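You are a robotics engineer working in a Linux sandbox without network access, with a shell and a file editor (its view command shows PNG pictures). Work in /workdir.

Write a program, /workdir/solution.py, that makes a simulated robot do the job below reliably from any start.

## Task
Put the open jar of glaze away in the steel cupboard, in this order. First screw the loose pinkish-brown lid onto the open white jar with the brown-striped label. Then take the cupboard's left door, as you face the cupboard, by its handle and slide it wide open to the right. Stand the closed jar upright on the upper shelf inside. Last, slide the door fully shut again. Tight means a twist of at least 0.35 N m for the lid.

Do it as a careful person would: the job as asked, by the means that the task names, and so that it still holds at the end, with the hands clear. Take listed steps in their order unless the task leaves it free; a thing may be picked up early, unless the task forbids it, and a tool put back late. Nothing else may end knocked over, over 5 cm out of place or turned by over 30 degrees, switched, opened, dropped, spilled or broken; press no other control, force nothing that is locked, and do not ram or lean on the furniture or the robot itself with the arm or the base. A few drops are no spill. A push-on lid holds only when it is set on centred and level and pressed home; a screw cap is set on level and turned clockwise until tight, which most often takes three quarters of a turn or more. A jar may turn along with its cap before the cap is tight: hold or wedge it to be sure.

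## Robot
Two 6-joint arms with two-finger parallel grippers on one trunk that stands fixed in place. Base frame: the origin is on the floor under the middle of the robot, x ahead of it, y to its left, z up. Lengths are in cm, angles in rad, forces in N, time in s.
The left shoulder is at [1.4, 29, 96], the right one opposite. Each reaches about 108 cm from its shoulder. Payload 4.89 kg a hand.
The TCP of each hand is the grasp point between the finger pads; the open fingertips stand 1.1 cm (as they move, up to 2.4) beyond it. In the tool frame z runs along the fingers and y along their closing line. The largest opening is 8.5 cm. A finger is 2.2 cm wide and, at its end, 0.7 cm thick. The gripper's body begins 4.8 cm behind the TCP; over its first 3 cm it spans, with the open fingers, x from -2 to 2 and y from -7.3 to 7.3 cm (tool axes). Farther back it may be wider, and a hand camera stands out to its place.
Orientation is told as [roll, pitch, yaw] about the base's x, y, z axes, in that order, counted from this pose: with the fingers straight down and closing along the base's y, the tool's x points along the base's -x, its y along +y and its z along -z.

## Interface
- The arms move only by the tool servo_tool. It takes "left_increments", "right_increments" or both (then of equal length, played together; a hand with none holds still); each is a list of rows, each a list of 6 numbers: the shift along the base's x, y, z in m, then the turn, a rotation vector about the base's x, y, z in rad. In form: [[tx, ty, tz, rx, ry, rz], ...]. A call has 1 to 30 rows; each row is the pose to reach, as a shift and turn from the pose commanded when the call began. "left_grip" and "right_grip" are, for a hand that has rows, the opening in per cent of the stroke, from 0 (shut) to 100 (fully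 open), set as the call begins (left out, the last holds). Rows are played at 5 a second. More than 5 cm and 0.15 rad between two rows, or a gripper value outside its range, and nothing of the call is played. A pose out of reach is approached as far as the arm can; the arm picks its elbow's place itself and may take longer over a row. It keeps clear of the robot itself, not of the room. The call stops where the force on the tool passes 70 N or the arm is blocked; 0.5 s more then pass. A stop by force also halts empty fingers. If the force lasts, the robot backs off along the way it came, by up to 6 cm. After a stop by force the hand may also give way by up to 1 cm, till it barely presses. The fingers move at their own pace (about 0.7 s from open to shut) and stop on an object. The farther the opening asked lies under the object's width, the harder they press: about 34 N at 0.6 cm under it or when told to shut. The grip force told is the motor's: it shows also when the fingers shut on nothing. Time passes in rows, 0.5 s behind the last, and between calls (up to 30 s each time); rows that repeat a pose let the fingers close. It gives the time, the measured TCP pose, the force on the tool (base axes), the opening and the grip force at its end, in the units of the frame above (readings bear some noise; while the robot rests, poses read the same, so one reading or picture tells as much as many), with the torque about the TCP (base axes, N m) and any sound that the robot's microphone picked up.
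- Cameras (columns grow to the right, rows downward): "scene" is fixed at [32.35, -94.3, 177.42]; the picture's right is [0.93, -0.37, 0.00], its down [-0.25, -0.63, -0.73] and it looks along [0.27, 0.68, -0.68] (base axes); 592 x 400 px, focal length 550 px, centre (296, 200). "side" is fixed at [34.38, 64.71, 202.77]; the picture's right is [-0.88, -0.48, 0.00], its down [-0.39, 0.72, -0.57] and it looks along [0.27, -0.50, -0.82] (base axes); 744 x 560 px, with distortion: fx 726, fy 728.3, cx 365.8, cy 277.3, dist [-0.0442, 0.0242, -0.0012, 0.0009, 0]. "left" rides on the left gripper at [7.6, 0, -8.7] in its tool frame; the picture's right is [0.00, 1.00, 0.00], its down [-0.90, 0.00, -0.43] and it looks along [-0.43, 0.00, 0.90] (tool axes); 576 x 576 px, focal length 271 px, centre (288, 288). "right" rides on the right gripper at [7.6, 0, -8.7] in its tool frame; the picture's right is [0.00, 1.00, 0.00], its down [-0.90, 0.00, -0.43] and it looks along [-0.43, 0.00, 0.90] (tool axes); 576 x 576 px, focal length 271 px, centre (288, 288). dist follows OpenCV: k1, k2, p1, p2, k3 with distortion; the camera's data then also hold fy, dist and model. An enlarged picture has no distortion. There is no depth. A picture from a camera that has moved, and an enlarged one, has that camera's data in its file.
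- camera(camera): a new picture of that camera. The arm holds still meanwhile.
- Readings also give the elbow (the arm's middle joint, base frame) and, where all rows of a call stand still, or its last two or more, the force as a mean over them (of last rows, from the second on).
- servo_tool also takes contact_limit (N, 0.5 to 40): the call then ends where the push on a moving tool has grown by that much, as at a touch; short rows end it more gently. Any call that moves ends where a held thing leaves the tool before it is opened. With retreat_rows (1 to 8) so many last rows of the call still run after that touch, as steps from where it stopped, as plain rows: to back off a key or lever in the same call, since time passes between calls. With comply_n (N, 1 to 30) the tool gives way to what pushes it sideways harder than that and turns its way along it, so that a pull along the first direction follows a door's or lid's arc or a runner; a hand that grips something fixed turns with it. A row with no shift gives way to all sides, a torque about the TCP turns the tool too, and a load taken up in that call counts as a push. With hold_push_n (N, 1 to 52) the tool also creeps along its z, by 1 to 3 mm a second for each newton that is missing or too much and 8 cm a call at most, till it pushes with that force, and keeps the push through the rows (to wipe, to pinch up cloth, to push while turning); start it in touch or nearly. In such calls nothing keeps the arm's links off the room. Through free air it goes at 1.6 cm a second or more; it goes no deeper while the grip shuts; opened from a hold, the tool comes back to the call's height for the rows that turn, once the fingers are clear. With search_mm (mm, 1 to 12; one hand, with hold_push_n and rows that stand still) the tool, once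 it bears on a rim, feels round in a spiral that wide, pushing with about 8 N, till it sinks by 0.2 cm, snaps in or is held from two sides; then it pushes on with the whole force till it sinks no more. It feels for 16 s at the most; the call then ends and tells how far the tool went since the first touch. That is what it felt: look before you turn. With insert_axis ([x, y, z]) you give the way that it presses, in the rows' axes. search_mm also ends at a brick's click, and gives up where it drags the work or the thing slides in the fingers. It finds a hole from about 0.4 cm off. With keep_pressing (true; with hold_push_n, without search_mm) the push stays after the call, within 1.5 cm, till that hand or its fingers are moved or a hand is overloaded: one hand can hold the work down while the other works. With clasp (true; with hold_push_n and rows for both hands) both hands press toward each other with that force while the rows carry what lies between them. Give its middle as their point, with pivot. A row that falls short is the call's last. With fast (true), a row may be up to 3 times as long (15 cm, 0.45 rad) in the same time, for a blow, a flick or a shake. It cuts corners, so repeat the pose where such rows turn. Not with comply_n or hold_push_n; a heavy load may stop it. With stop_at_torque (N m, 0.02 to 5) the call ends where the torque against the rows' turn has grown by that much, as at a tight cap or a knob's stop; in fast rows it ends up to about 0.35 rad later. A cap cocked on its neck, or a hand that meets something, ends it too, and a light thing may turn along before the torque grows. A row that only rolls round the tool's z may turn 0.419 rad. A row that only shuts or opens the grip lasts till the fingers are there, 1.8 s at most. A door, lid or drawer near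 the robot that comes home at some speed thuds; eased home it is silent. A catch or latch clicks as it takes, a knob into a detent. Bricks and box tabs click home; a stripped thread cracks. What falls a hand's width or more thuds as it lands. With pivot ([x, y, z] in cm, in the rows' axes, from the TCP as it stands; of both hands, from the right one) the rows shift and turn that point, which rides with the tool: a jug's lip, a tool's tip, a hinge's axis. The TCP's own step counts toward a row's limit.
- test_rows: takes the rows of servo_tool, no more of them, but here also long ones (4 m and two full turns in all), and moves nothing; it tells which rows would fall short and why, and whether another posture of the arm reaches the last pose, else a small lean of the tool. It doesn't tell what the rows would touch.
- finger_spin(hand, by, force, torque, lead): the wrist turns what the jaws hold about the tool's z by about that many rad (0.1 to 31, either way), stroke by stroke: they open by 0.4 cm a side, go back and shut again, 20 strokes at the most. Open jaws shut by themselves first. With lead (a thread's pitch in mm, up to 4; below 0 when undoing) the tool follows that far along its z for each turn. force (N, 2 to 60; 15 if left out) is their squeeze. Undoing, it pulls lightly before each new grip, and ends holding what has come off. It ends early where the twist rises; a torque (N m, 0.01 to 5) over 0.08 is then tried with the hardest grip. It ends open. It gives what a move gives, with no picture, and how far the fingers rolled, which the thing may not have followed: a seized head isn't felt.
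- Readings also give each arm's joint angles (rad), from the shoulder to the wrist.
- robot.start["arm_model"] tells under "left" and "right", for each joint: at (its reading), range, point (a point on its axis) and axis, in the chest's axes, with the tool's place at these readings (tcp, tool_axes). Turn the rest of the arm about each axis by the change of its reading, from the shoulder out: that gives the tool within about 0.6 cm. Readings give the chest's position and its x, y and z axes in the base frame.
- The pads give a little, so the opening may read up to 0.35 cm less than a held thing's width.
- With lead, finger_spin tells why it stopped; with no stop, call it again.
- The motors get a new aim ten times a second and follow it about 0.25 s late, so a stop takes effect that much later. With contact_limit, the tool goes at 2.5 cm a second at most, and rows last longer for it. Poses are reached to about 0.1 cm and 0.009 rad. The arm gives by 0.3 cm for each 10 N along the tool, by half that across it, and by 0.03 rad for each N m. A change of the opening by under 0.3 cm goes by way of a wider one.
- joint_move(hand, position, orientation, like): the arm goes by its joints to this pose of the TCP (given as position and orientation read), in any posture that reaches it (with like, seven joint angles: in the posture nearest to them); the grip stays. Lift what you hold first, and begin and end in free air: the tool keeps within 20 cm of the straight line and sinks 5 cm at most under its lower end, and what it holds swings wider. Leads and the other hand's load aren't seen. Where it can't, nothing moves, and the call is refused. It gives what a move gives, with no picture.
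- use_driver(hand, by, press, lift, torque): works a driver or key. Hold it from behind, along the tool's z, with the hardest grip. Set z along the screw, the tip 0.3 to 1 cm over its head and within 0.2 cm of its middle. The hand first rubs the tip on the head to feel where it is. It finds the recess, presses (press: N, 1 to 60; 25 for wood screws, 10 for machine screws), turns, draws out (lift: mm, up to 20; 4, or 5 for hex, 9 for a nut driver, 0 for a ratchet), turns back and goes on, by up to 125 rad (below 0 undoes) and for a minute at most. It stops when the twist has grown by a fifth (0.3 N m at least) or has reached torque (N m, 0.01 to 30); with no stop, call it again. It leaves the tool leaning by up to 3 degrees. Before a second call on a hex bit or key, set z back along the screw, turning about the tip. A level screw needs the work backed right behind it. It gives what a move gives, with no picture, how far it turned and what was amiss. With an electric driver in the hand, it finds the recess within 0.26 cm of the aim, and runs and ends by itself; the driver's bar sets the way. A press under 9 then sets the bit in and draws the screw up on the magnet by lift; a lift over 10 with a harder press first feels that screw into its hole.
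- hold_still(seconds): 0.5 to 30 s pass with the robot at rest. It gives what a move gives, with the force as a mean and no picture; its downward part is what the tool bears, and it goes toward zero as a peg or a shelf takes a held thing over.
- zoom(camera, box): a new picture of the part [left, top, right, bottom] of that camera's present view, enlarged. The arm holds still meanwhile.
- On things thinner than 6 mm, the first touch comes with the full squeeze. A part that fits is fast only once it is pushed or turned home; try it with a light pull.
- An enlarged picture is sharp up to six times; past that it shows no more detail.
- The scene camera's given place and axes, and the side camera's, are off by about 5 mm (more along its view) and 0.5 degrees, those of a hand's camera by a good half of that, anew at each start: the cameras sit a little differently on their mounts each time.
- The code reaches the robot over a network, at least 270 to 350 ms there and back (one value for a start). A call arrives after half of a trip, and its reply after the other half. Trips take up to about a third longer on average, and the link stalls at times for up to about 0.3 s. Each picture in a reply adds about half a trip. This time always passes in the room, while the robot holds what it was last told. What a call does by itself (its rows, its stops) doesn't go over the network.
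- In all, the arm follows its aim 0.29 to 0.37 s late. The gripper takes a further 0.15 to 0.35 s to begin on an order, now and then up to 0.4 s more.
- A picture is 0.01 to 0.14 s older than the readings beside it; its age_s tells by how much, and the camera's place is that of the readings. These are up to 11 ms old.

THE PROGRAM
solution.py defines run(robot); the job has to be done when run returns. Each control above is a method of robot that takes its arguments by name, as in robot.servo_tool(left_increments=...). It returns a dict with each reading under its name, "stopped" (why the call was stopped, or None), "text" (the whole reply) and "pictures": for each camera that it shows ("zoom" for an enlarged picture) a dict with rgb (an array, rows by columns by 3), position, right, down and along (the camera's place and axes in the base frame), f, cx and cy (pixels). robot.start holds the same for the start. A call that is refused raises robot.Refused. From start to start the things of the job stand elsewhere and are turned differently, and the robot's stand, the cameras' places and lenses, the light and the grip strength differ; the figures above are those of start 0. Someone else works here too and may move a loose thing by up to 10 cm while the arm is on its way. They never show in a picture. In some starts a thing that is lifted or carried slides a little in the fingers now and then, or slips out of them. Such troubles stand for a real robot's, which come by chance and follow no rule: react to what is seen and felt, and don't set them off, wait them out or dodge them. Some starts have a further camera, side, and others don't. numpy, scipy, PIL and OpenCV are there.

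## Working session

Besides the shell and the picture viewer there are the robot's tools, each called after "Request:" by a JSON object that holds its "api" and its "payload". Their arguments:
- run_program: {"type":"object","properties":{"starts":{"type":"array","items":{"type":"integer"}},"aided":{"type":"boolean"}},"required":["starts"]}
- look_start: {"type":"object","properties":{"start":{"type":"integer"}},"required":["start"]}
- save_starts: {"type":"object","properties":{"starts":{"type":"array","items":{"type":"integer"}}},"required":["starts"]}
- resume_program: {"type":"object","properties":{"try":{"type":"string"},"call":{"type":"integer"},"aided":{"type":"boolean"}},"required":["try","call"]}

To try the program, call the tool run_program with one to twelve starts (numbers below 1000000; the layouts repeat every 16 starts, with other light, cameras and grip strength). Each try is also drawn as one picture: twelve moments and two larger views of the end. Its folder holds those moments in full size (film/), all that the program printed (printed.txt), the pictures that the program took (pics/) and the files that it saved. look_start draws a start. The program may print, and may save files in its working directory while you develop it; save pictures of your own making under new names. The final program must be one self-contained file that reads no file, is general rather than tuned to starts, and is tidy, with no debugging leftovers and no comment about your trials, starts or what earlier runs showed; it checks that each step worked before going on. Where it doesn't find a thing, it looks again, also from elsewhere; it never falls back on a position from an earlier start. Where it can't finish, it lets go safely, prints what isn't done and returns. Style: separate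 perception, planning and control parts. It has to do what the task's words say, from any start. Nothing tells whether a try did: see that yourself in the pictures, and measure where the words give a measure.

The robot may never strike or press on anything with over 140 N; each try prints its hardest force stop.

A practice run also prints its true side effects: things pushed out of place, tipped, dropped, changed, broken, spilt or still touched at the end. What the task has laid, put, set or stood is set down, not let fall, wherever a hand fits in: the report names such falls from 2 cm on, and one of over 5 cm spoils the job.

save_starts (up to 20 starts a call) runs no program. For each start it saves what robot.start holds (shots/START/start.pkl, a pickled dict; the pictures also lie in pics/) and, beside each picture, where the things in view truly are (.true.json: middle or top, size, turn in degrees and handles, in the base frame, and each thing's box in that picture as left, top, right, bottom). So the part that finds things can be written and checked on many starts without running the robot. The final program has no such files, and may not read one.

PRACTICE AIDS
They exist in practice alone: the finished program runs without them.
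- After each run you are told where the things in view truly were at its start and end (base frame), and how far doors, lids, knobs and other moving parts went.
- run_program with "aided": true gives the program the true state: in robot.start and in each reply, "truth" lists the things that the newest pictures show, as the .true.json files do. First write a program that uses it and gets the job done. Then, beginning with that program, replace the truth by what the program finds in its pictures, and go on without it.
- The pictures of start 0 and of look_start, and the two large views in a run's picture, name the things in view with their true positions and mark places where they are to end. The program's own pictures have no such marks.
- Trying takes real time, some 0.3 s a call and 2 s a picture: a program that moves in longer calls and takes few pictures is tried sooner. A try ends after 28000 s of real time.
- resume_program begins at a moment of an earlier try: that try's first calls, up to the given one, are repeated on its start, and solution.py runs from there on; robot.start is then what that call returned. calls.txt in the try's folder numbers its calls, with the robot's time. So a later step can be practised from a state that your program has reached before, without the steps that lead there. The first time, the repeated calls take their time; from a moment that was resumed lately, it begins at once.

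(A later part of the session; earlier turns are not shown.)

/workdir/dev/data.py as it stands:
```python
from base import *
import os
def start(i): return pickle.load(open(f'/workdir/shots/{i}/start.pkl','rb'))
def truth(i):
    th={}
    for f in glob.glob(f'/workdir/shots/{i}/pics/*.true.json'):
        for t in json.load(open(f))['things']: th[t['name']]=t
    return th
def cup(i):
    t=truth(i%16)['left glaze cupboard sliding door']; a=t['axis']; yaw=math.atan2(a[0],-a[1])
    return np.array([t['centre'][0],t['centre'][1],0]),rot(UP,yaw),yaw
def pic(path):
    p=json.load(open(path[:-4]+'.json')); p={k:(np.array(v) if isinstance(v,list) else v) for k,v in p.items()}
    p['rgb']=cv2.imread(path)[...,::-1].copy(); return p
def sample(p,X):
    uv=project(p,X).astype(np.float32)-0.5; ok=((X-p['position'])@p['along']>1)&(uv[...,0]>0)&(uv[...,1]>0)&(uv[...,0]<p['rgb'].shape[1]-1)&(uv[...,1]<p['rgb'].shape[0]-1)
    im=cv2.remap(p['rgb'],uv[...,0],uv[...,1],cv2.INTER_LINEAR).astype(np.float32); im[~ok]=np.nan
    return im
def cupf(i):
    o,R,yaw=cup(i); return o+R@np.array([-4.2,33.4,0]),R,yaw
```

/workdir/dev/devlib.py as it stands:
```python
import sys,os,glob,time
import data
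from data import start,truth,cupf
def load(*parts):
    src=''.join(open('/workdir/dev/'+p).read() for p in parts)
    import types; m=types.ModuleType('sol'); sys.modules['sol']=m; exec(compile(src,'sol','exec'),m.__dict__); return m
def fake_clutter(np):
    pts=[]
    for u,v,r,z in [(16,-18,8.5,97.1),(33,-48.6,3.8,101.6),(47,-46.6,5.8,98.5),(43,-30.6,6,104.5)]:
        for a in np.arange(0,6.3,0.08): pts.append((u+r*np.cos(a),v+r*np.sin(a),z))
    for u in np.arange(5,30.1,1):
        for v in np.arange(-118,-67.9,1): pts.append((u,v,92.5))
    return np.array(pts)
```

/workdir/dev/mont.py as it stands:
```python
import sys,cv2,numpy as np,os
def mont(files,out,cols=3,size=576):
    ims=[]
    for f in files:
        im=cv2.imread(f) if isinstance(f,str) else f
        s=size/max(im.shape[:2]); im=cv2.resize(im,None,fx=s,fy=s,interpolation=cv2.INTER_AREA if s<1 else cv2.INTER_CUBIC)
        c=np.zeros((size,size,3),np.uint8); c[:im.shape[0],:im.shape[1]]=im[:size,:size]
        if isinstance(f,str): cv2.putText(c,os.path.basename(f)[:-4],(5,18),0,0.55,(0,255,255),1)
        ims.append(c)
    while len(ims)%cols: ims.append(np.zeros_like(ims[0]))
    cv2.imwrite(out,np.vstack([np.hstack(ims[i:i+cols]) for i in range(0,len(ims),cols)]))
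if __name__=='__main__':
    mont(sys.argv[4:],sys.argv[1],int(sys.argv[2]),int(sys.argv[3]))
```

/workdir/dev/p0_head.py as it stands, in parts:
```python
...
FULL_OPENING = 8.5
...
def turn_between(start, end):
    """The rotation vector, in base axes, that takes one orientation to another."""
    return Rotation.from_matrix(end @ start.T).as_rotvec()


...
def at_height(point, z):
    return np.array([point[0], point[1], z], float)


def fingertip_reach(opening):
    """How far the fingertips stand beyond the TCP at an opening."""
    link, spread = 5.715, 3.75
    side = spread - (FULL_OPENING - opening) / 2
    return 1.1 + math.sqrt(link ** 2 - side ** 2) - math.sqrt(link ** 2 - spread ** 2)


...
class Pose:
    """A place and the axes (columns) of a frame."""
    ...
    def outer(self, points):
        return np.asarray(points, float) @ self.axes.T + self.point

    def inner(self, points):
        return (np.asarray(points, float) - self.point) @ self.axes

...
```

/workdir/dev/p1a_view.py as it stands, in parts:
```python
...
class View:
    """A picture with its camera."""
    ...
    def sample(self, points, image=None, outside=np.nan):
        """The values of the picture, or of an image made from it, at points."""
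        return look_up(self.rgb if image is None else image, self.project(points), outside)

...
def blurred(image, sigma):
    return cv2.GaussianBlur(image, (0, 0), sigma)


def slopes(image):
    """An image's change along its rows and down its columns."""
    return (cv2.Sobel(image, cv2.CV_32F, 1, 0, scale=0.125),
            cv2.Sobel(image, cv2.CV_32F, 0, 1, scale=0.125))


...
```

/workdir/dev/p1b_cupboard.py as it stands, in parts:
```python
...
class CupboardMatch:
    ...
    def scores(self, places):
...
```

View /workdir/view/m.png

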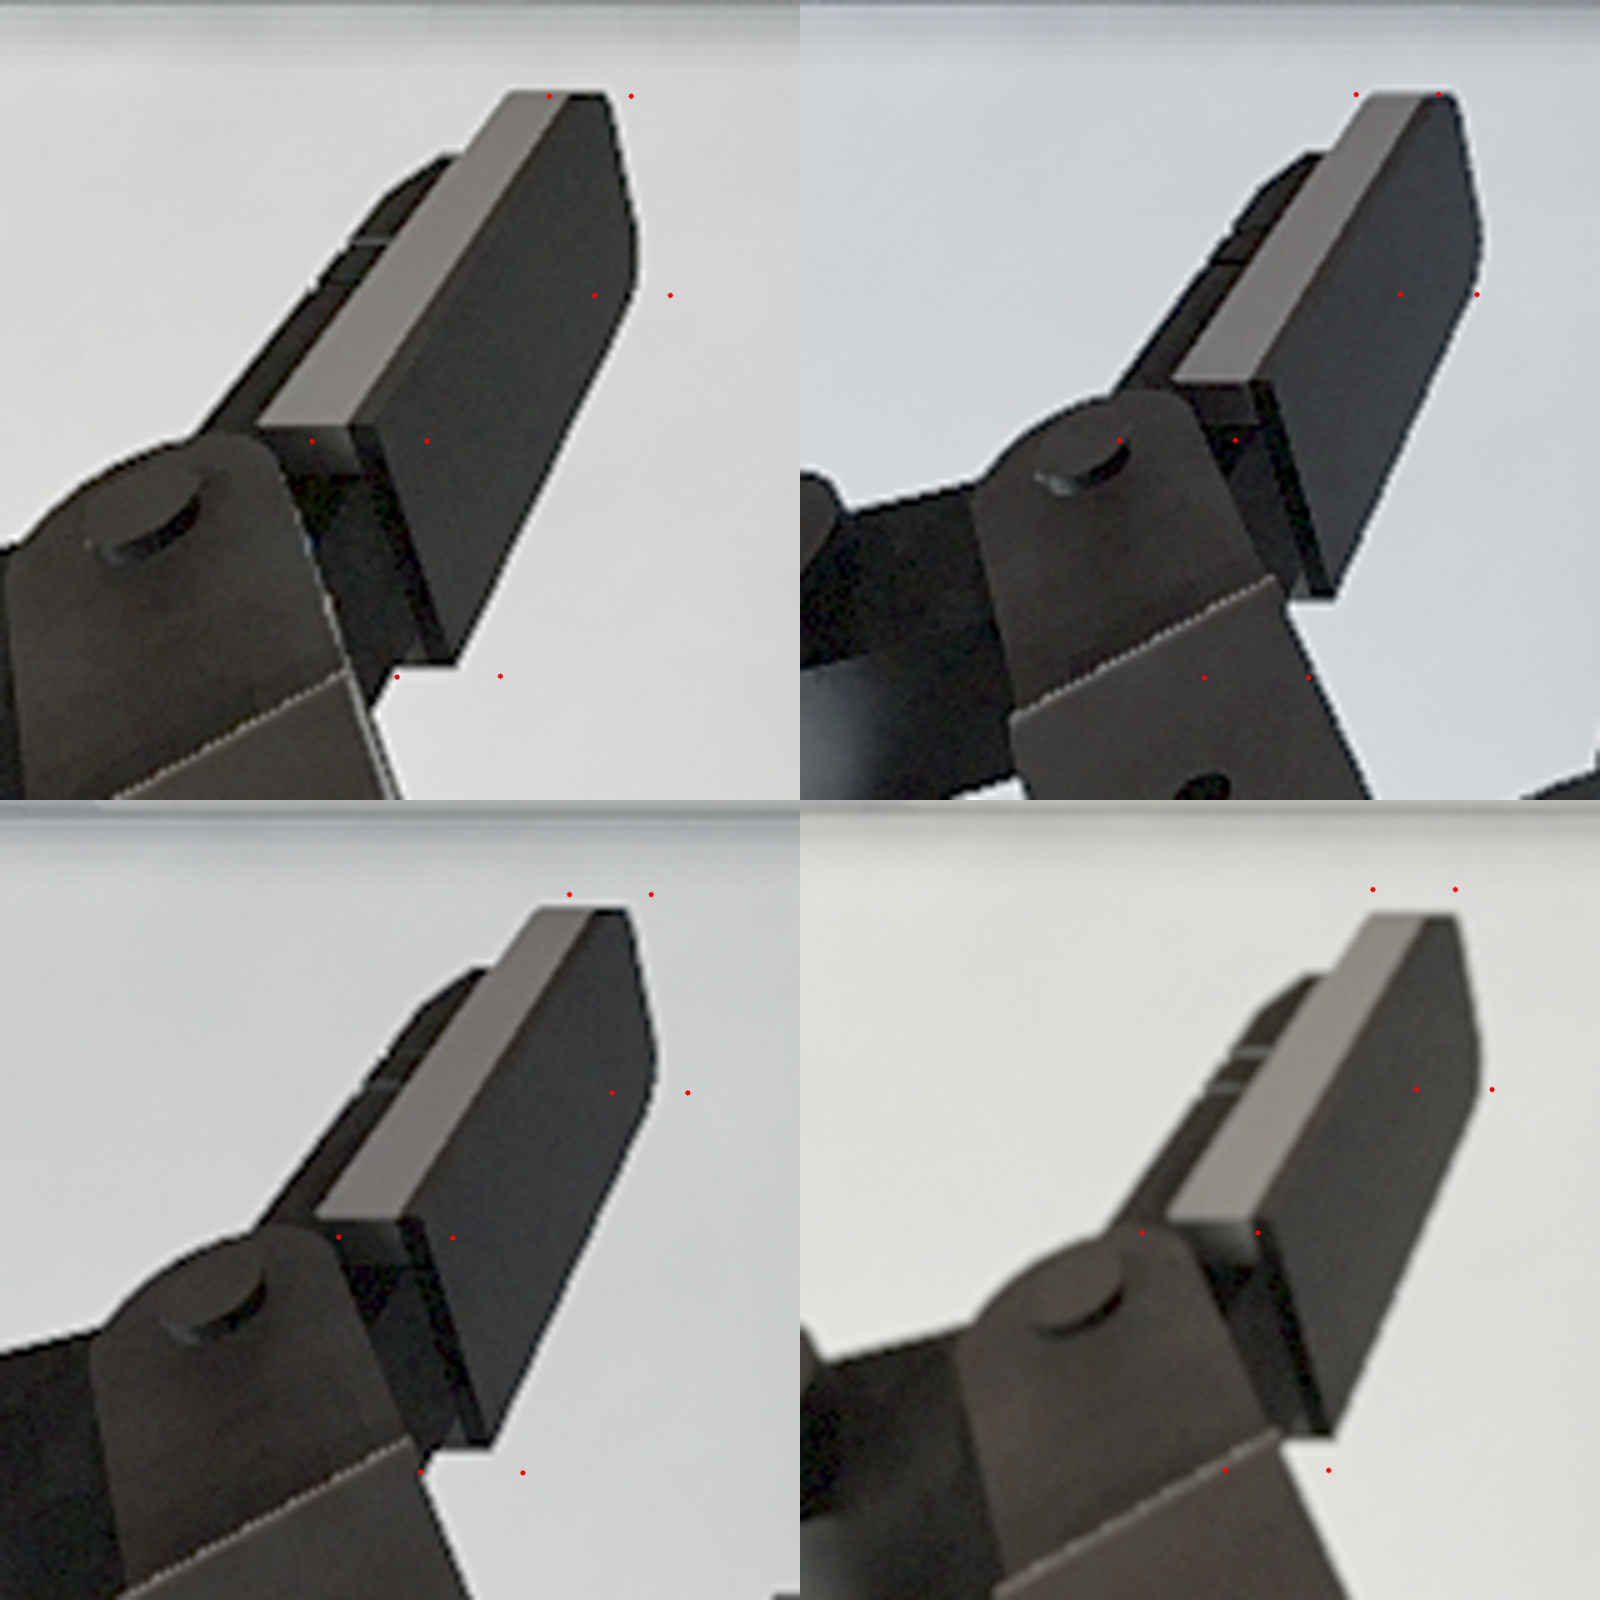

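```bash
cd /workdir/dev; cat >> p1a_view.py <<'E'


def climb(scores, start, steps):
    """Hill climbing on ever finer grids: the best of the rows that scores rates, and its score."""
    offsets = np.array(list(itertools.product(range(-2, 3), repeat=len(start))))
    for step in steps:
        candidates = start + step * offsets
        rated = scores(candidates)
        start = candidates[rated.argmax()]
    return start, rated.max()


def camera_offset(view, tool):
    """How far a hand camera sits from its given place (tool axes), told by the open fingers."""
    pad, back, tip = FULL_OPENING / 2, FULL_OPENING / 2 + 0.7, fingertip_reach(FULL_OPENING)
    edges = [((1.1, pad + 0.1, tip), (1.1, back - 0.1, tip), (0, 0, 1)),
             ((0.9, pad, tip), (-0.4, pad, tip), (0, 0, 1)),
             ((-1.1, pad, tip - 0.6), (-1.1, pad, tip - 3.3), (0, -1, 0)),
             ((1.1, back, tip - 0.1), (1.1, back, tip - 0.6), (0, 1, 0))]
    lines = [(np.linspace(first, last, 12), 0.04 * np.array(outward)) for first, last, outward in edges]
    outside = np.concatenate([line + outward for line, outward in lines])
    inside = np.concatenate([line - outward for line, outward in lines])
    outside, inside = (np.concatenate([half, half * (1, -1, 1)]) for half in (outside, inside))
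    offset, grey = np.zeros(3), view.rgb.mean(axis=-1)
    for sigma, steps in ((4.0, (0.3, 0.2, 0.1)), (1.0, (0.05, 0.03, 0.02, 0.01, 0.005))):
        def contrast(offsets, image=blurred(grey, sigma)):
            bright, dark = (view.sample(tool.outer(points - offsets[:, None]), image, 0.0)
                            for points in (outside, inside))
            return (bright - dark).mean(axis=1)

        offset, _ = climb(contrast, offset, steps)
    return offset
E
cat > logs.py <<'E'
from devlib import *
import numpy as np,pickle,cv2,math
def logs():
    for f in sorted(glob.glob('/workdir/runs/010_*/log.pkl')):
        s,w,log=pickle.load(open(f,'rb')); yield int(f.split('start')[1].split('/')[0]),s,w,log
def mount(m,s,w):
    from scipy.spatial.transform import Rotation
    T=m.Pose(np.array(s[w+'_position']),Rotation.from_euler('xyz',s[w+'_orientation']).as_matrix()@m.FINGERS_DOWN)
    F=m.View(s['pictures'][w]).frame
    return m.Pose(F.inner(T.point),F.axes.T@T.axes)
def tool_of(m,view,mt): return m.Pose(view.frame.outer(mt.point),view.frame.axes@mt.axes)
E
cat > t8.py <<'E'
from logs import *
m=load('p0_head.py','p1a_view.py')
for i,s,w,log in logs():
    mt=mount(m,s,w); offs=[]
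    for tag,p,P,A,op,tr in log:
        v=m.View(p); offs.append(m.camera_offset(v,tool_of(m,v,mt)))
    v=m.View(s['pictures'][w]); o0=m.camera_offset(v,tool_of(m,v,mt))
    offs=np.array(offs); print(i,np.round(mt.point,3),np.round(np.median(offs[:4],0),3),'spread',np.round(offs[:4].std(0),3),'max dev all',np.round(np.abs(offs-np.median(offs[:4],0)).max(0),2),'start',np.round(o0,2),[l[4] for l in log[:4]])
E
python3 t8.py
```

```text
16 [-0.077  3.199 11.072] [-0.433  0.07   0.617] spread [0.009 0.    0.02 ] max dev all [0.74 0.01 0.39] start [-0.44  0.07  0.61] [8.48, 8.48, 8.48, 8.48]
19 [ 0.024  3.121 11.069] [ 0.353  0.205 -0.355] spread [0.009 0.    0.013] max dev all [0.47 0.23 0.71] start [ 0.33  0.21 -0.33] [8.53, 8.53, 8.53, 8.53]
20 [ 0.079  3.145 11.098] [0.068 0.27  0.195] spread [0.006 0.002 0.008] max dev all [0.45 0.24 0.67] start [ 0.    0.27 -0.05] [8.5, 8.5, 8.5, 8.5]
27 [ 0.074  3.141 11.048] [ 0.298  0.09  -0.075] spread [0.011 0.004 0.017] max dev all [0.81 0.05 0.3 ] start [ 0.21  0.1  -0.28] [8.53, 8.53, 8.53, 8.53]
28 [ 0.073  3.291 11.092] [-0.118 -0.1   -0.25 ] spread [0.011 0.005 0.018] max dev all [0.1  0.01 0.27] start [-0.11 -0.12 -0.26] [8.52, 8.52, 8.52, 8.52]
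29 [-0.073  3.195 11.081] [ 0.3  -0.29 -0.02] spread [0.002 0.002 0.004] max dev all [0.45 0.26 0.64] start [ 0.27 -0.29  0.02] [8.51, 8.51, 8.51, 8.51]
33 [ 0.012  3.092 11.021] [-0.332  0.24   0.638] spread [0.006 0.002 0.011] max dev all [0.42 0.22 1.45] start [-0.37  0.24  0.37] [8.52, 8.52, 8.52, 8.52]
34 [-0.069  3.122 11.071] [ 0.01  -0.438  0.73 ] spread [0.002 0.002 0.007] max dev all [0.46 0.25 0.7 ] start [ 0.02 -0.44  0.7 ] [8.52, 8.52, 8.52, 8.52]
38 [ 0.065  3.211 11.098] [0.155 0.07  0.788] spread [0.    0.002 0.004] max dev all [0.81 0.24 0.68] start [0.15 0.08 0.74] [8.53, 8.53, 8.53, 8.53]
46 [-0.056  3.151 11.029] [ 0.258  0.09  -0.19 ] spread [0.008 0.002 0.011] max dev all [0.46 0.23 0.7 ] start [ 0.24  0.1  -0.18] [8.51, 8.51, 8.51, 8.51]
47 [ 0.048  3.097 11.011] [-0.075 -0.26   0.378] spread [0.008 0.002 0.012] max dev all [0.46 0.26 0.7 ] start [-0.14 -0.26  0.13] [8.53, 8.53, 8.53, 8.53]
56 [-0.093  3.082 11.022] [ 0.187 -0.118  0.468] spread [0.006 0.006 0.013] max dev all [0.42 0.25 0.66] start [ 0.11 -0.1   0.57] [8.53, 8.53, 8.53, 8.53]
```

```bash
cd /workdir/dev; cat > t9.py <<'E'
from logs import *
from scipy.spatial.transform import Rotation
m=load('p0_head.py','p1a_view.py')
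np.set_printoptions(precision=3,suppress=True,linewidth=200)
for i,s,w,log in list(logs())[:3]:
    mt=mount(m,s,w); print(i,'start',mt.point,Rotation.from_matrix(mt.axes).as_rotvec())
    for tag,p,P,A,op,tr in log:
        v=m.View(p); F=v.frame; print('   ',tag,F.inner(P),m.turn_between(mt.axes,F.axes.T@A),p['age_s'])
M=np.array([mount(m,start(i),w).point for i in range(16) for w in ('left','right')]); print(M.mean(0),M.std(0))
E
python3 t9.py; grep -o '"position[^]]*]' /workdir/runs/005_start5/pics/0{06,09,12}_right.json 2>/dev/null | head; ls /workdir/runs/005_start5/pics | head -50 | tr '\n' ' '
```

```text
16 start [-0.077  3.199 11.072] [ 0.349  0.348 -1.544]
    survey [-0.106  3.183 11.089] [0.004 0.001 0.001] 0.03
    survey [-0.093  3.221 11.09 ] [ 0.001 -0.001 -0.   ] 0.03
    survey [-0.112  3.213 11.094] [ 0.001 -0.002  0.   ] 0.033
    survey [-0.113  3.209 11.098] [0.001 0.001 0.001] 0.042
    lid [-0.082  3.226 11.053] [-0.001  0.001  0.001] 0.026
    lid [ 0.041  3.104 11.012] [-0.  0. -0.] 0.026
    jar [-0.109  3.211 11.086] [-0.001 -0.001  0.002] 0.045
    jar [ 0.013  3.093 11.028] [0.001 0.    0.   ] 0.016
    side [ 0.119  3.113 11.088] [ 0.001 -0.002 -0.   ] 0.017
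    door [ 0.069  3.081 11.127] [0.001 0.    0.001] 0.031
19 start [ 0.024  3.121 11.069] [ 0.349  0.348 -1.543]
    survey [ 0.002  3.139 11.094] [ 0.002  0.002 -0.   ] 0.045
    survey [-0.009  3.195 11.029] [-0.    -0.001 -0.001] 0.028
    survey [ 0.035  3.147 11.038] [ 0.    -0.001 -0.001] 0.034
    survey [ 0.03   3.155 11.008] [0.002 0.002 0.   ] 0.031
    lid [ 0.031  3.211 10.986] [ 0.    -0.001  0.   ] 0.038
    lid [ 0.064  3.22  11.053] [ 0.001  0.003 -0.   ] 0.025
    jar [ 0.034  3.125 11.052] [ 0. -0.  0.] 0.025
    jar [ 0.047  3.253 10.995] [ 0.002  0.001 -0.   ] 0.038
    side [ 0.032  3.202 11.032] [0.001 0.001 0.   ] 0.041
    door [-0.011  3.183 11.023] [0.001 0.002 0.001] 0.039
20 start [ 0.079  3.145 11.098] [ 0.348  0.351 -1.542]
    survey [ 0.076  3.151 11.09 ] [ 0.003 -0.002  0.001] 0.031
    survey [ 0.058  3.229 11.108] [ 0.001 -0.001  0.002] 0.025
    survey [ 0.088  3.147 11.094] [ 0.001 -0.003  0.001] 0.042
    survey [ 0.089  3.188 11.052] [ 0.001 -0.001  0.002] 0.027
    lid [ 0.075  3.18  11.026] [-0.001 -0.     0.002] 0.029
    lid [-0.003  3.255 11.1  ] [-0.003 -0.    -0.   ] 0.022
    jar [ 0.093  3.142 11.026] [ 0.    -0.002  0.002] 0.052
    jar [-0.01   3.277 11.121] [-0.003 -0.002 -0.001] 0.024
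    side [-0.119  3.151 11.044] [-0.    -0.005 -0.   ] 0.032
    door [-0.103  3.135 11.025] [-0.    -0.002  0.002] 0.032
[-0.002  3.178 11.081] [0.055 0.047 0.027]
000_left.json 000_left.png 000_right.json 000_right.png 000_scene.json 000_scene.png 000_side.json 000_side.png 004_right.json 004_right.png 010_right.json 010_right.png 016_right.json 016_right.png 020_right.json 020_right.png 022_right.json 022_right.png 024_right.json 024_right.png 027_right.json 027_right.png 029_right.json 029_right.png 031_right.json 031_right.png 034_right.json 034_right.png 036_right.json 036_right.png 038_right.json 038_right.png 041_right.json 041_right.png 043_right.json 043_right.png 045_right.json 045_right.png 057_left.json 057_left.png 066_left.json 066_left.png 071_left.json 071_left.png 072_scene.json 072_scene.png 073_side.json 073_side.png 075_left.json 075_left.png 
```

```bash
cd /workdir/dev; cat >> logs.py <<'E'
NOM=np.array([0,3.178,11.081])
def views(m,s,w,log):
    mt=m.Pose(NOM,mount(m,s,w).axes); offs=[]
    for tag,p,P,A,op,tr in log[:4]:
        v=m.View(p); offs.append(m.camera_offset(v,tool_of(m,v,mt)))
    off=np.median(offs,0); out=[]
    for tag,p,P,A,op,tr in log:
        T=tool_of(m,m.View(p),mt); v=m.View(p,T.axes@off); v.tag=tag; v.tool=T; v.truth=tr; out.append(v)
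    return out
def cached(m):
    import os
    fn='/tmp/offs.pkl'; C=pickle.load(open(fn,'rb')) if os.path.exists(fn) else {}
    for i,s,w,log in logs():
        mt=m.Pose(NOM,mount(m,s,w).axes)
        if i not in C:
            C[i]=np.median([m.camera_offset(m.View(l[1]),tool_of(m,m.View(l[1]),mt)) for l in log[:4]],0); pickle.dump(C,open(fn,'wb'))
        out=[]
        for tag,p,P,A,op,tr in log:
            T=tool_of(m,m.View(p),mt); v=m.View(p,T.axes@C[i]); v.tag=tag; v.tool=T; v.truth=tr; out.append(v)
        o,R,yaw=cupf(i); cb=m.Pose(o,R); jar=np.array(truth(i%16)['glaze jar']['centre']); lid=cb.outer([17,-57,90])
        for v in out:
            for t in v.truth:
                if t['name']=='lid' and t['centre'][2]<92: lid=np.array(t['centre'])
        yield i,s,out,cb,m.at_height(jar,90),m.at_height(lid,90)
E
cat > t10.py <<'E'
from logs import *
from mont import mont
m=load('p0_head.py','p1a_view.py')
g=np.arange(-5,5,0.05); G=np.stack(np.meshgrid(g,g),-1)
A=[];B=[]
for i,s,vs,cb,jar,lid in cached(m):
    for k in (0,2,4,6,7,8):
        if k>=len(vs): A.append(np.zeros((200,200,3),np.uint8)); continue
        im=vs[k].sample(np.dstack([G+jar[:2],np.full(G.shape[:2],101.3)]),outside=0).astype(np.uint8)[...,::-1].copy()
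        for a in np.arange(0,6.28,0.785):
            for r in (2.66,2.93): im[int(100+r*20*np.sin(a)+.5),int(100+r*20*np.cos(a)+.5)]=(0,0,255)
        A.append(im)
    for k in (0,2,4,5):
        im=vs[k].sample(np.dstack([G+lid[:2],np.full(G.shape[:2],91.5)]),outside=0).astype(np.uint8)[...,::-1].copy()
        for a in np.arange(0,6.28,0.785): im[int(100+3.2*20*np.sin(a)+.5),int(100+3.2*20*np.cos(a)+.5)]=(0,0,255)
        B.append(im)
mont(A,'/workdir/view/m.png',12,165); mont(B,'/workdir/view/m2.png',12,160)
mont([A[j] for j in (3,4,9,10,21,22,39,40)],'/workdir/view/m3.png',4,480)
E
python3 t10.py
```

```text
(no output)
```

View /workdir/view/m.png

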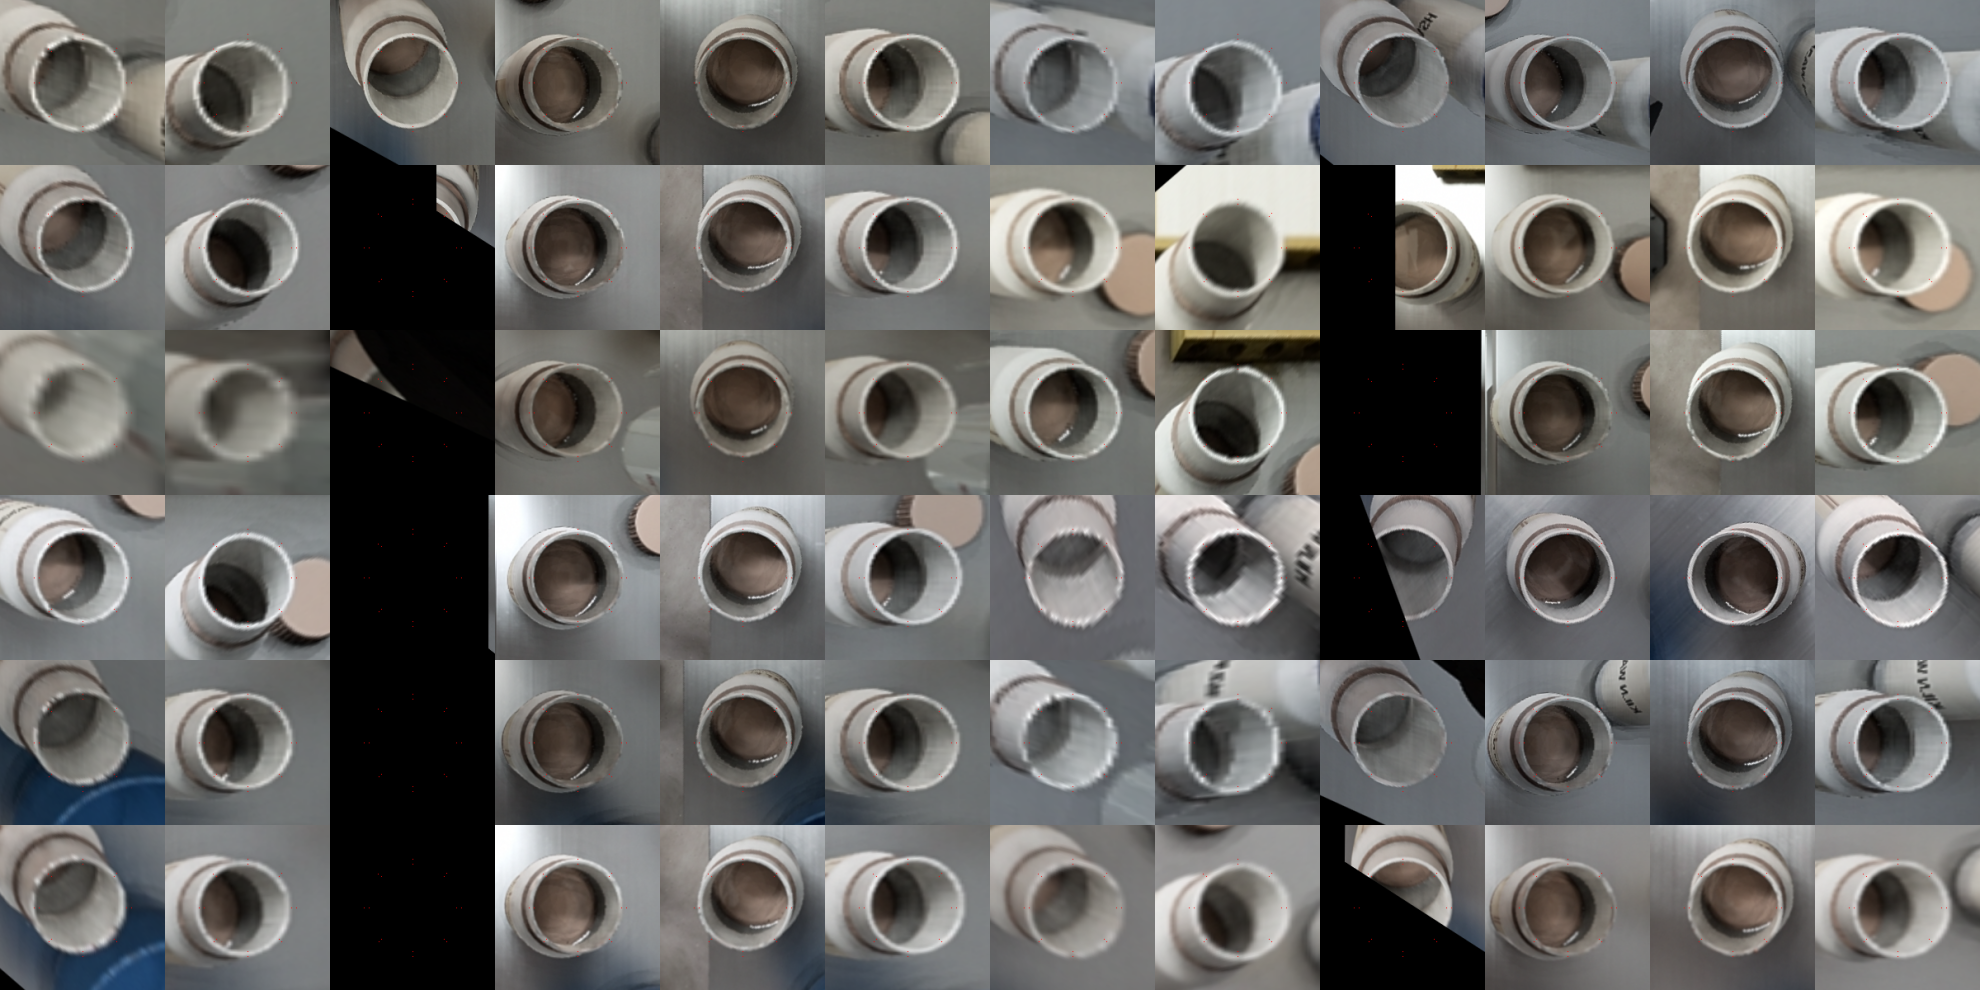

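View /workdir/view/m2.png

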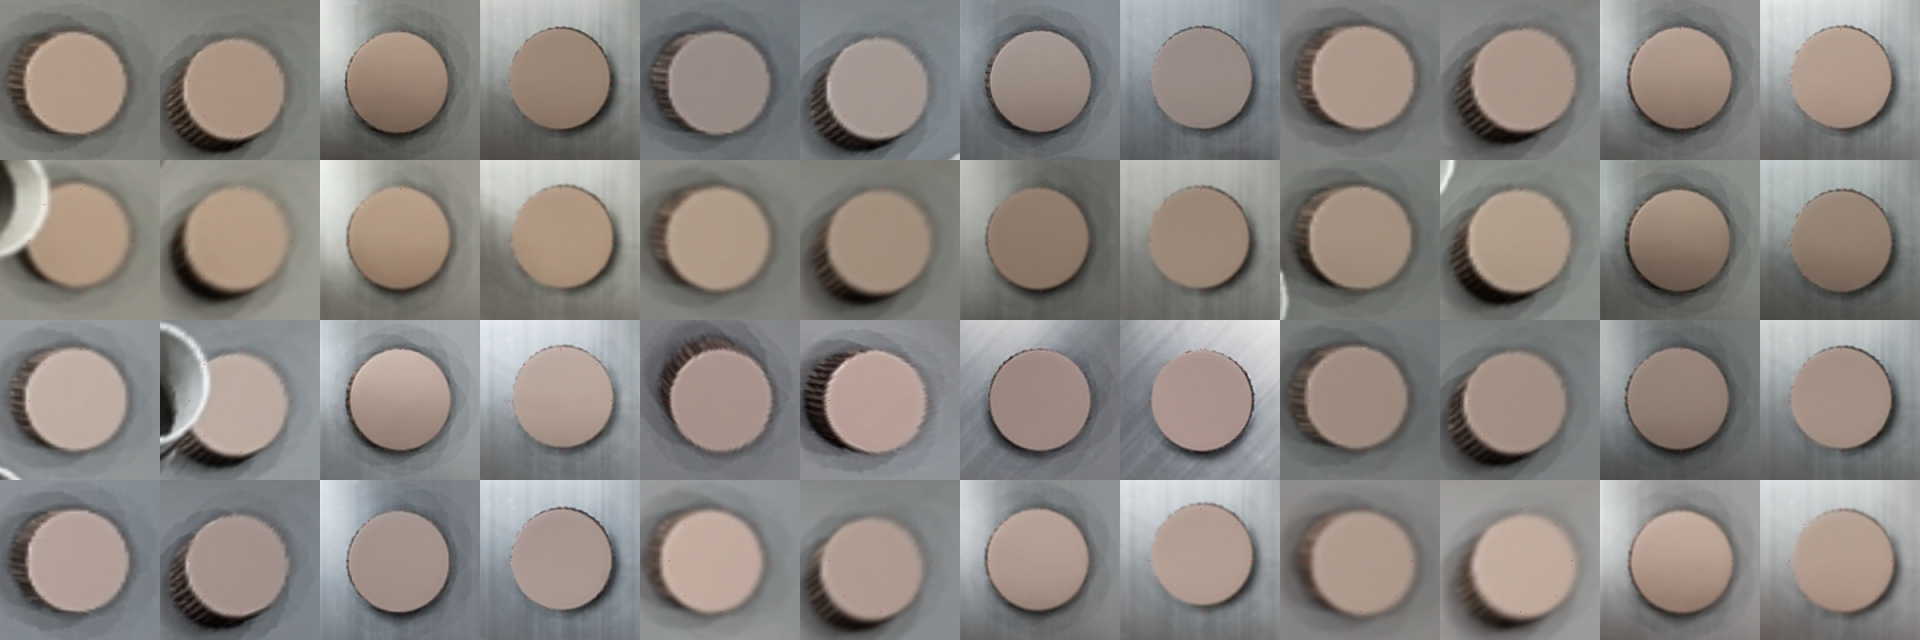

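View /workdir/view/m3.png

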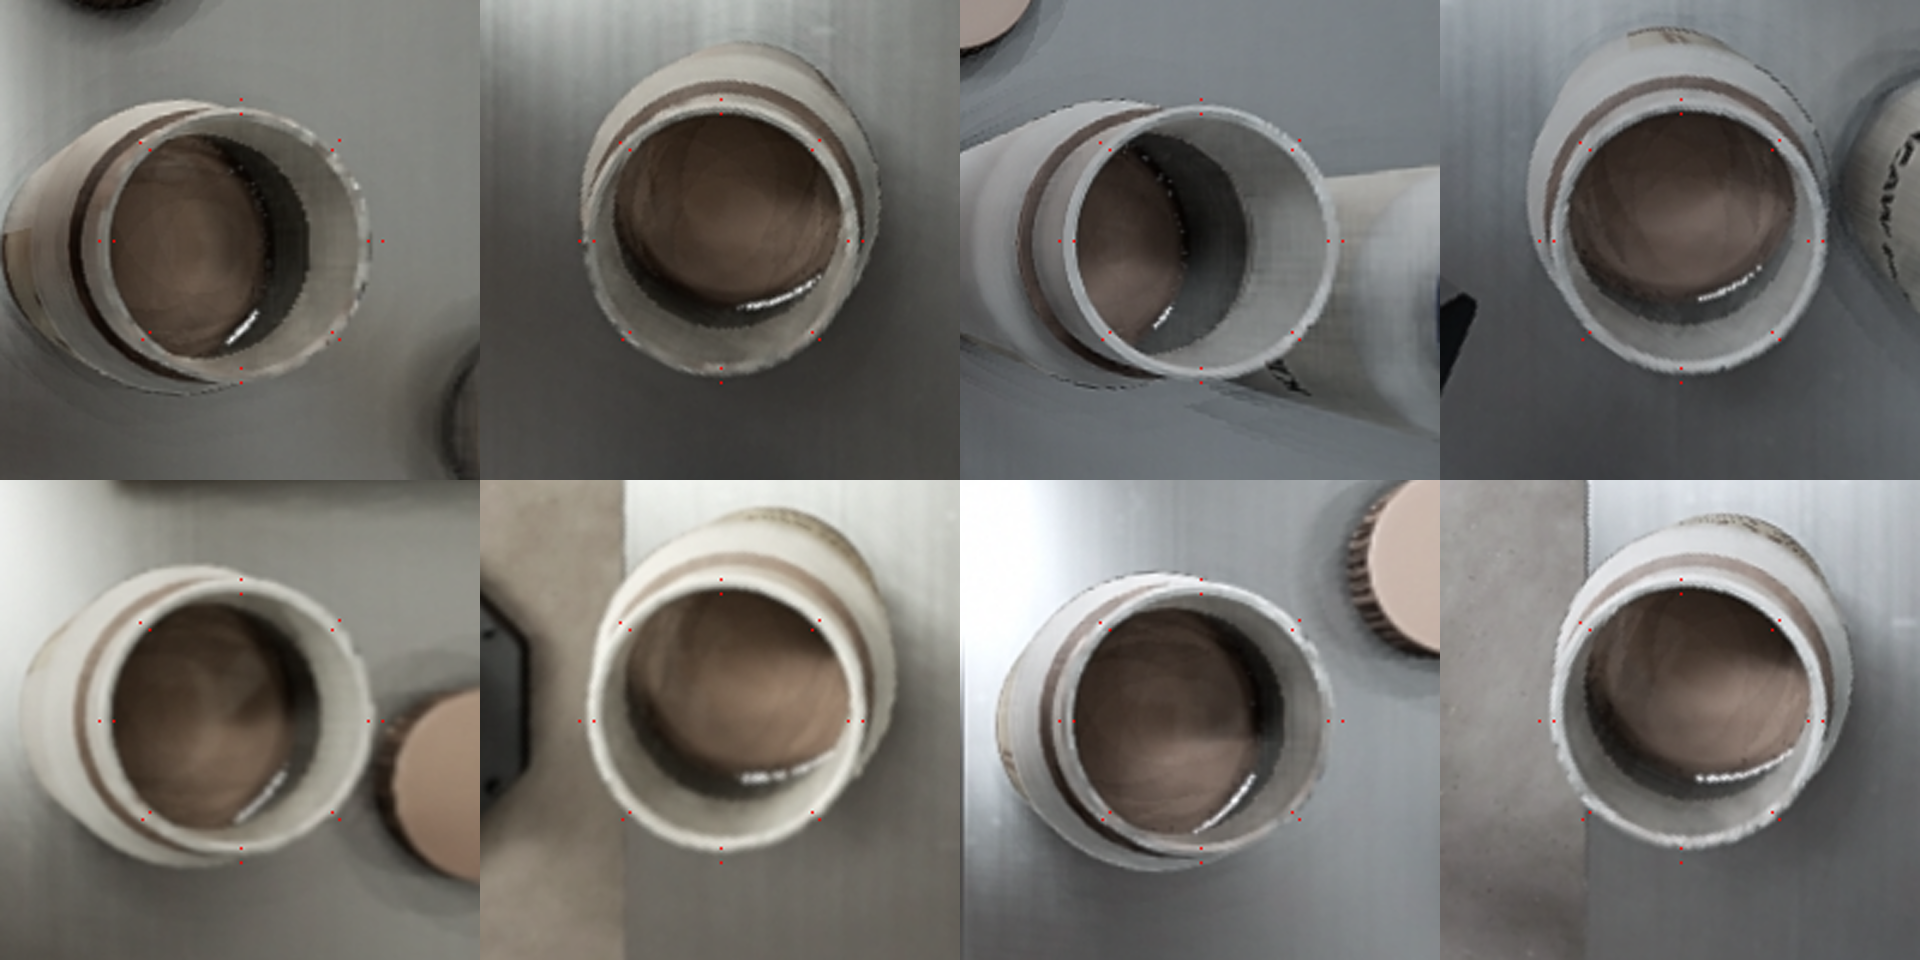

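```bash
cd /workdir/dev; cat > p1c_rings.py <<'E'


@dataclass(frozen=True)
class Ring:
    """A round top: the mix of log colours in which it stands out, and its edges.

    An edge is a radius and a sign, which is positive where the mix grows outward.
    """

    mix: tuple
    edges: tuple


LID_TOP = Ring(mix=(1.5, 0.0, -1.0), edges=((3.13, -1),))
JAR_RIM = Ring(mix=(0.3, 0.4, 0.3), edges=((2.58, 1), (2.84, -1)))


def ring_scores(view, ring, points, cell):
    """How well the ring fits with its middle at each point of a flat grid with that spacing."""
    plane = view.sample(points, np.log(view.rgb + 20.0) @ np.float32(ring.mix))
    across, down = np.nan_to_num(slopes(blurred(plane, 0.7)))
    strength = np.sqrt(across ** 2 + down ** 2 + (0.4 * cell) ** 2)
    span = cell * np.arange(-int(3.6 / cell), int(3.6 / cell) + 1)
    x, y = np.meshgrid(span, span)
    radius = np.hypot(x, y) + 1e-9
    weights = sum(sign * np.exp(-((radius - edge) / cell) ** 2) for edge, sign in ring.edges)
    weights /= np.abs(weights).sum() * radius
    return sum(cv2.filter2D(slope / strength, -1, weights * part, borderType=cv2.BORDER_CONSTANT)
               for slope, part in ((across, x), (down, y)))


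def best_ring(views, ring, plane, reach, cell, tolerance=0.0):
    """The ring's middle on a plane, within reach of its origin along both axes, and the score."""
    spans = [cell * np.arange(-count, count + 1) for count in (np.add(reach, 4.0) / cell).astype(int)]
    x, y = np.meshgrid(*spans)
    points = plane.outer(np.dstack([x, y, 0 * x]))
    spread = np.ones((1 + 2 * round(tolerance / cell),) * 2)
    scores = np.mean([cv2.dilate(ring_scores(view, ring, points, cell), spread) for view in views], axis=0)
    scores[(np.abs(x) > reach[0]) | (np.abs(y) > reach[1])] = -1.0
    peak = ndimage.label(scores >= scores.max() - 0.03)[0]
    weights = (scores - scores.max() + 0.03) * (peak == peak.flat[scores.argmax()])
    return np.tensordot(weights, points, 2) / weights.sum(), float(scores.max())
E
cat > t11.py <<'E'
from logs import *
m=load('p0_head.py','p1a_view.py','p1c_rings.py')
np.set_printoptions(precision=2,suppress=True,linewidth=200,sign=' ')
E={'lid':[], 'jar':[]}
for i,s,vs,cb,jar,lid in cached(m):
    out=[]
    for name,ring,X,z in (('lid',m.LID_TOP,lid,91.5),('jar',m.JAR_RIM,jar,101.3)):
        t=time.time(); pl=m.Pose(cb.outer([30,-60,z]),cb.axes)
        p,sc=m.best_ring(vs[:4],ring,pl,(30,60),0.12,0.12); dt=time.time()-t
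        # runner-up
        g=np.stack(np.meshgrid(np.arange(-34,34,.12),np.arange(-64,64,.12)),-1); P=pl.outer(np.dstack([g,0*g[...,0]]))
        maps=[m.ring_scores(v,ring,P,0.12) for v in vs]; far=np.linalg.norm(P[...,:2]-X[:2],axis=-1)>1.5
        S=np.mean([cv2.dilate(a,np.ones((3,3))) for a in maps[:4]],0)
        out.append(f'{name} {(p-X)[:2]} {sc:.2f}/{S[far].max():.2f}')
        for v,a in zip(vs,maps):
            if v.tag==name or (v.tag=='side' and name=='jar'):
                p,sc=m.best_ring([v],ring,m.Pose(m.at_height(X,z),np.eye(3)),(1,1),0.05); e=(p-m.at_height(X,z))@v.tool.axes
                out.append(f'{e[:2]} {sc:.2f} ({a[~far].max():.2f}/{a[far].max():.2f})')
                if v.tag!='side': E[name].append(e[:2])
    print(i,' '.join(out))
for k,e in E.items(): print(k,np.mean(e,0).round(3),np.std(e,0).round(3))
print(dt)
E
python3 t11.py
```

```text
16 lid [-0.39  0.37] 0.87/0.57 [ 0.18  0.11] 0.96 (0.88/0.44) [ 0.05  0.04] 0.94 (0.85/0.39) jar [-0.4   0.14] 0.73/0.13 [ 0.15  0.05] 0.73 (0.56/0.21) [ 0.08  0.07] 0.83 (0.72/0.20) [ 0.05  0.05] 0.74 (0.63/0.23)
19 lid [-0.2   0.33] 0.85/0.58 [ 0.02  0.05] 0.96 (0.91/0.39) [ 0.13 -0.02] 0.94 (0.82/0.43) jar [-0.26  0.16] 0.63/0.19 [ 0.  0.] 0.90 (0.72/0.17) [ 0.19 -0.06] 0.86 (0.75/0.21) [ 0.07  0.1 ] 0.73 (0.58/0.21)
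20 lid [ 0.13 -0.07] 0.84/0.61 [-0.01 -0.15] 0.96 (0.91/0.41) [ 0.15  0.  ] 0.94 (0.84/0.40) jar [ 0.08 -0.19] 0.64/0.17 [ 0.   -0.15] 0.56 (0.48/0.21) [ 0.23  0.05] 0.87 (0.73/0.17) [ 0.03  0.19] 0.82 (0.67/0.17)
27 lid [-0.24 -0.16] 0.76/0.56 [ 0.07 -0.16] 0.93 (0.86/0.40) [ 0.22 -0.06] 0.92 (0.84/0.40) jar [-0.19 -0.06] 0.55/0.08 [ 0.16 -0.12] 0.80 (0.71/0.19) [ 0.23  0.02] 0.87 (0.73/0.16) [ 0.05  0.07] 0.66 (0.55/0.14)
28 lid [-0.15  0.  ] 0.80/0.61 [ 0.14 -0.12] 0.94 (0.87/0.40) [ 0.08  0.14] 0.91 (0.81/0.40) jar [-0.49 -0.25] 0.45/0.10 [ 0.15 -0.18] 0.84 (0.70/0.21) [ 0.23  0.11] 0.87 (0.78/0.16) [-0.02  0.2 ] 0.82 (0.69/0.16)
29 lid [-0.11 -0.02] 0.84/0.62 [ 0.08 -0.01] 0.96 (0.91/0.41) [-0.04 -0.1 ] 0.94 (0.86/0.41) jar [-0.1   0.02] 0.68/0.19 [ 0.18 -0.  ] 0.60 (0.55/0.24) [ 0.03  0.02] 0.88 (0.73/0.18) [ 0.01 -0.15] 0.80 (0.63/0.18)
33 lid [-0.26  0.11] 0.80/0.51 [ 0.03 -0.06] 0.97 (0.92/0.38) [ 0.23 -0.08] 0.92 (0.82/0.45) jar [-0.1   0.03] 0.69/0.16 [ 0.06 -0.07] 0.64 (0.57/0.19) [ 0.28 -0.03] 0.89 (0.74/0.19) [ 0.09  0.1 ] 0.73 (0.57/0.18)
34 lid [-0.15  0.03] 0.88/0.61 [ 0.02  0.  ] 0.97 (0.89/0.44) [ 0.05 -0.06] 0.94 (0.83/0.43) jar [-0.03 -0.18] 0.65/0.19 [ 0.11 -0.04] 0.91 (0.73/0.20) [ 0.14  0.  ] 0.90 (0.77/0.17) [ 0.04  0.07] 0.82 (0.67/0.23)
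38 lid [-0.32 -0.02] 0.86/0.53 [ 0.17 -0.12] 0.96 (0.90/0.43) [ 0.13  0.  ] 0.94 (0.84/0.45) jar [-0.2  -0.28] 0.66/0.15 [ 0.16 -0.15] 0.55 (0.53/0.18) [ 0.2   0.04] 0.88 (0.72/0.18) [ 0.04  0.05] 0.75 (0.64/0.20)
46 lid [-0.22  0.2 ] 0.88/0.62 [ 0.08  0.08] 0.96 (0.88/0.41) [ 0.06 -0.06] 0.95 (0.85/0.43) jar [-0.39 -0.06] 0.69/0.12 [ 0.1   0.01] 0.71 (0.59/0.19) [ 0.08 -0.05] 0.84 (0.76/0.19) [ 0.06 -0.05] 0.80 (0.67/0.24)
47 lid [-0.52  0.29] 0.82/0.61 [ 0.17 -0.06] 0.95 (0.90/0.40) [ 0.34  0.02] 0.92 (0.84/0.42) jar [-0.3  -0.19] 0.70/0.13 [ 0.12 -0.13] 0.77 (0.65/0.22) [ 0.33  0.01] 0.89 (0.76/0.18) [ 0.12  0.2 ] 0.62 (0.55/0.29)
56 lid [ 0.15  0.28] 0.74/0.59 [-0.07  0.08] 0.93 (0.88/0.39) [ 0.01 -0.2 ] 0.90 (0.81/0.38) jar [ 0.08  0.11] 0.58/0.09 [-0.04  0.04] 0.58 (0.53/0.19) [ 0.09 -0.12] 0.87 (0.76/0.18) [ 0.04 -0.05] 0.73 (0.62/0.21)
lid [ 0.1  -0.03] [ 0.09  0.09]
jar [ 0.14 -0.03] [ 0.09  0.08]
0.24754786491394043
```

```bash
cd /workdir/dev; cat > t12.py <<'E'
from logs import *
m=load('p0_head.py','p1a_view.py','p1c_rings.py')
np.set_printoptions(precision=2,suppress=True,linewidth=200,sign=' ')
L={i:log for i,s,w,log in logs()}
E={'lid':[], 'jar':[]}
for i,s,vs,cb,jar,lid in cached(m):
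    out=[]
    for name,ring,X,z in (('lid',m.LID_TOP,lid,91.5),('jar',m.JAR_RIM,jar,101.3)):
        for v,l in zip(vs,L[i]):
            if v.tag==name:
                p,sc=m.best_ring([v],ring,m.Pose(m.at_height(X,z),np.eye(3)),(1,1),0.05); c=l[2]-v.tool.point
                p,sc=m.best_ring([v],ring,m.Pose(m.at_height(X,z-c[2]),np.eye(3)),(1,1),0.05)
                e=(p+c-m.at_height(X,z))@v.tool.axes; out.append(f'{e[:2]} c{c}'); E[name].append(e[:2])
    print(i,' '.join(out))
for k,e in E.items(): print(k,np.mean(e,0).round(3),np.std(e,0).round(3))
E
python3 t12.py
```

```text
16 [ 0.15  0.03] c[ 0.03 -0.08  0.05] [ 0.14  0.09] c[ 0.   -0.11  0.03] [ 0.12 -0.06] c[ 0.03 -0.11  0.02] [ 0.17  0.09] c[ 0.03 -0.1   0.01]
19 [ 0.03  0.08] c[-0.05  0.03  0.09] [ 0.1   0.05] c[-0.08 -0.    0.02] [ 0.06  0.03] c[-0.05  0.03 -0.03] [ 0.12 -0.  ] c[-0.09  0.01  0.08]
20 [ 0.01 -0.08] c[-0.03  0.07  0.04] [ 0.07  0.  ] c[-0.03  0.07  0.01] [ 0.06 -0.06] c[-0.06  0.09  0.03] [ 0.12  0.04] c[-0.03  0.1   0.01]
27 [ 0.12 -0.08] c[-0.05  0.07  0.04] [ 0.13 -0.05] c[-0.05  0.07  0.03] [ 0.16 -0.06] c[ 0.    0.07 -0.  ] [ 0.17  0.04] c[-0.04  0.05  0.  ]
28 [ 0.08 -0.02] c[ 0.05  0.1   0.07] [ 0.03  0.01] c[ 0.1   0.1   0.02] [ 0.06 -0.09] c[ 0.07  0.09  0.05] [ 0.17  0.01] c[ 0.07  0.09  0.05]
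29 [ 0.01 -0.09] c[ 0.07 -0.08  0.  ] [ 0.02 -0.14] c[ 0.06 -0.05  0.03] [ 0.12 -0.06] c[ 0.05 -0.06  0.  ] [ 0.13 -0.02] c[ 0.07 -0.06 -0.03]
33 [ 0.12 -0.08] c[-0.11 -0.02  0.03] [ 0.2  0. ] c[-0.09 -0.01  0.04] [ 0.15 -0.04] c[-0.09  0.03  0.03] [ 0.2   0.06] c[-0.1   0.02  0.04]
34 [ 0.04  0.01] c[-0.01 -0.01 -0.11] [ 0.03 -0.03] c[-0.03 -0.03 -0.  ] [ 0.13  0.02] c[-0.06  0.01  0.02] [ 0.1   0.04] c[-0.05 -0.02 -0.01]
38 [ 0.15 -0.08] c[ 0.03  0.04 -0.02] [ 0.09 -0.06] c[ 0.03  0.07 -0.03] [ 0.2  -0.09] c[-0.03  0.06 -0.  ] [ 0.16  0.03] c[-0.01  0.04  0.  ]
46 [ 0.12  0.01] c[-0.03 -0.08 -0.03] [ 0.07  0.01] c[-0.05 -0.04  0.01] [ 0.14 -0.06] c[-0.05 -0.06  0.03] [ 0.13  0.04] c[-0.05 -0.08  0.03]
47 [ 0.26  0.  ] c[-0.11  0.06  0.05] [ 0.25  0.08] c[-0.1   0.05  0.03] [ 0.23 -0.04] c[-0.11  0.09  0.01] [ 0.21  0.09] c[-0.11  0.07  0.01]
56 [ 0.01 -0.06] c[-0.07 -0.14 -0.02] [ 0.06 -0.07] c[-0.1  -0.11  0.03] [ 0.06 -0.05] c[-0.11 -0.09 -0.01] [ 0.14  0.  ] c[-0.09 -0.11  0.03]
lid [ 0.1  -0.02] [ 0.07  0.06]
jar [ 0.14 -0.01] [ 0.05  0.05]
```

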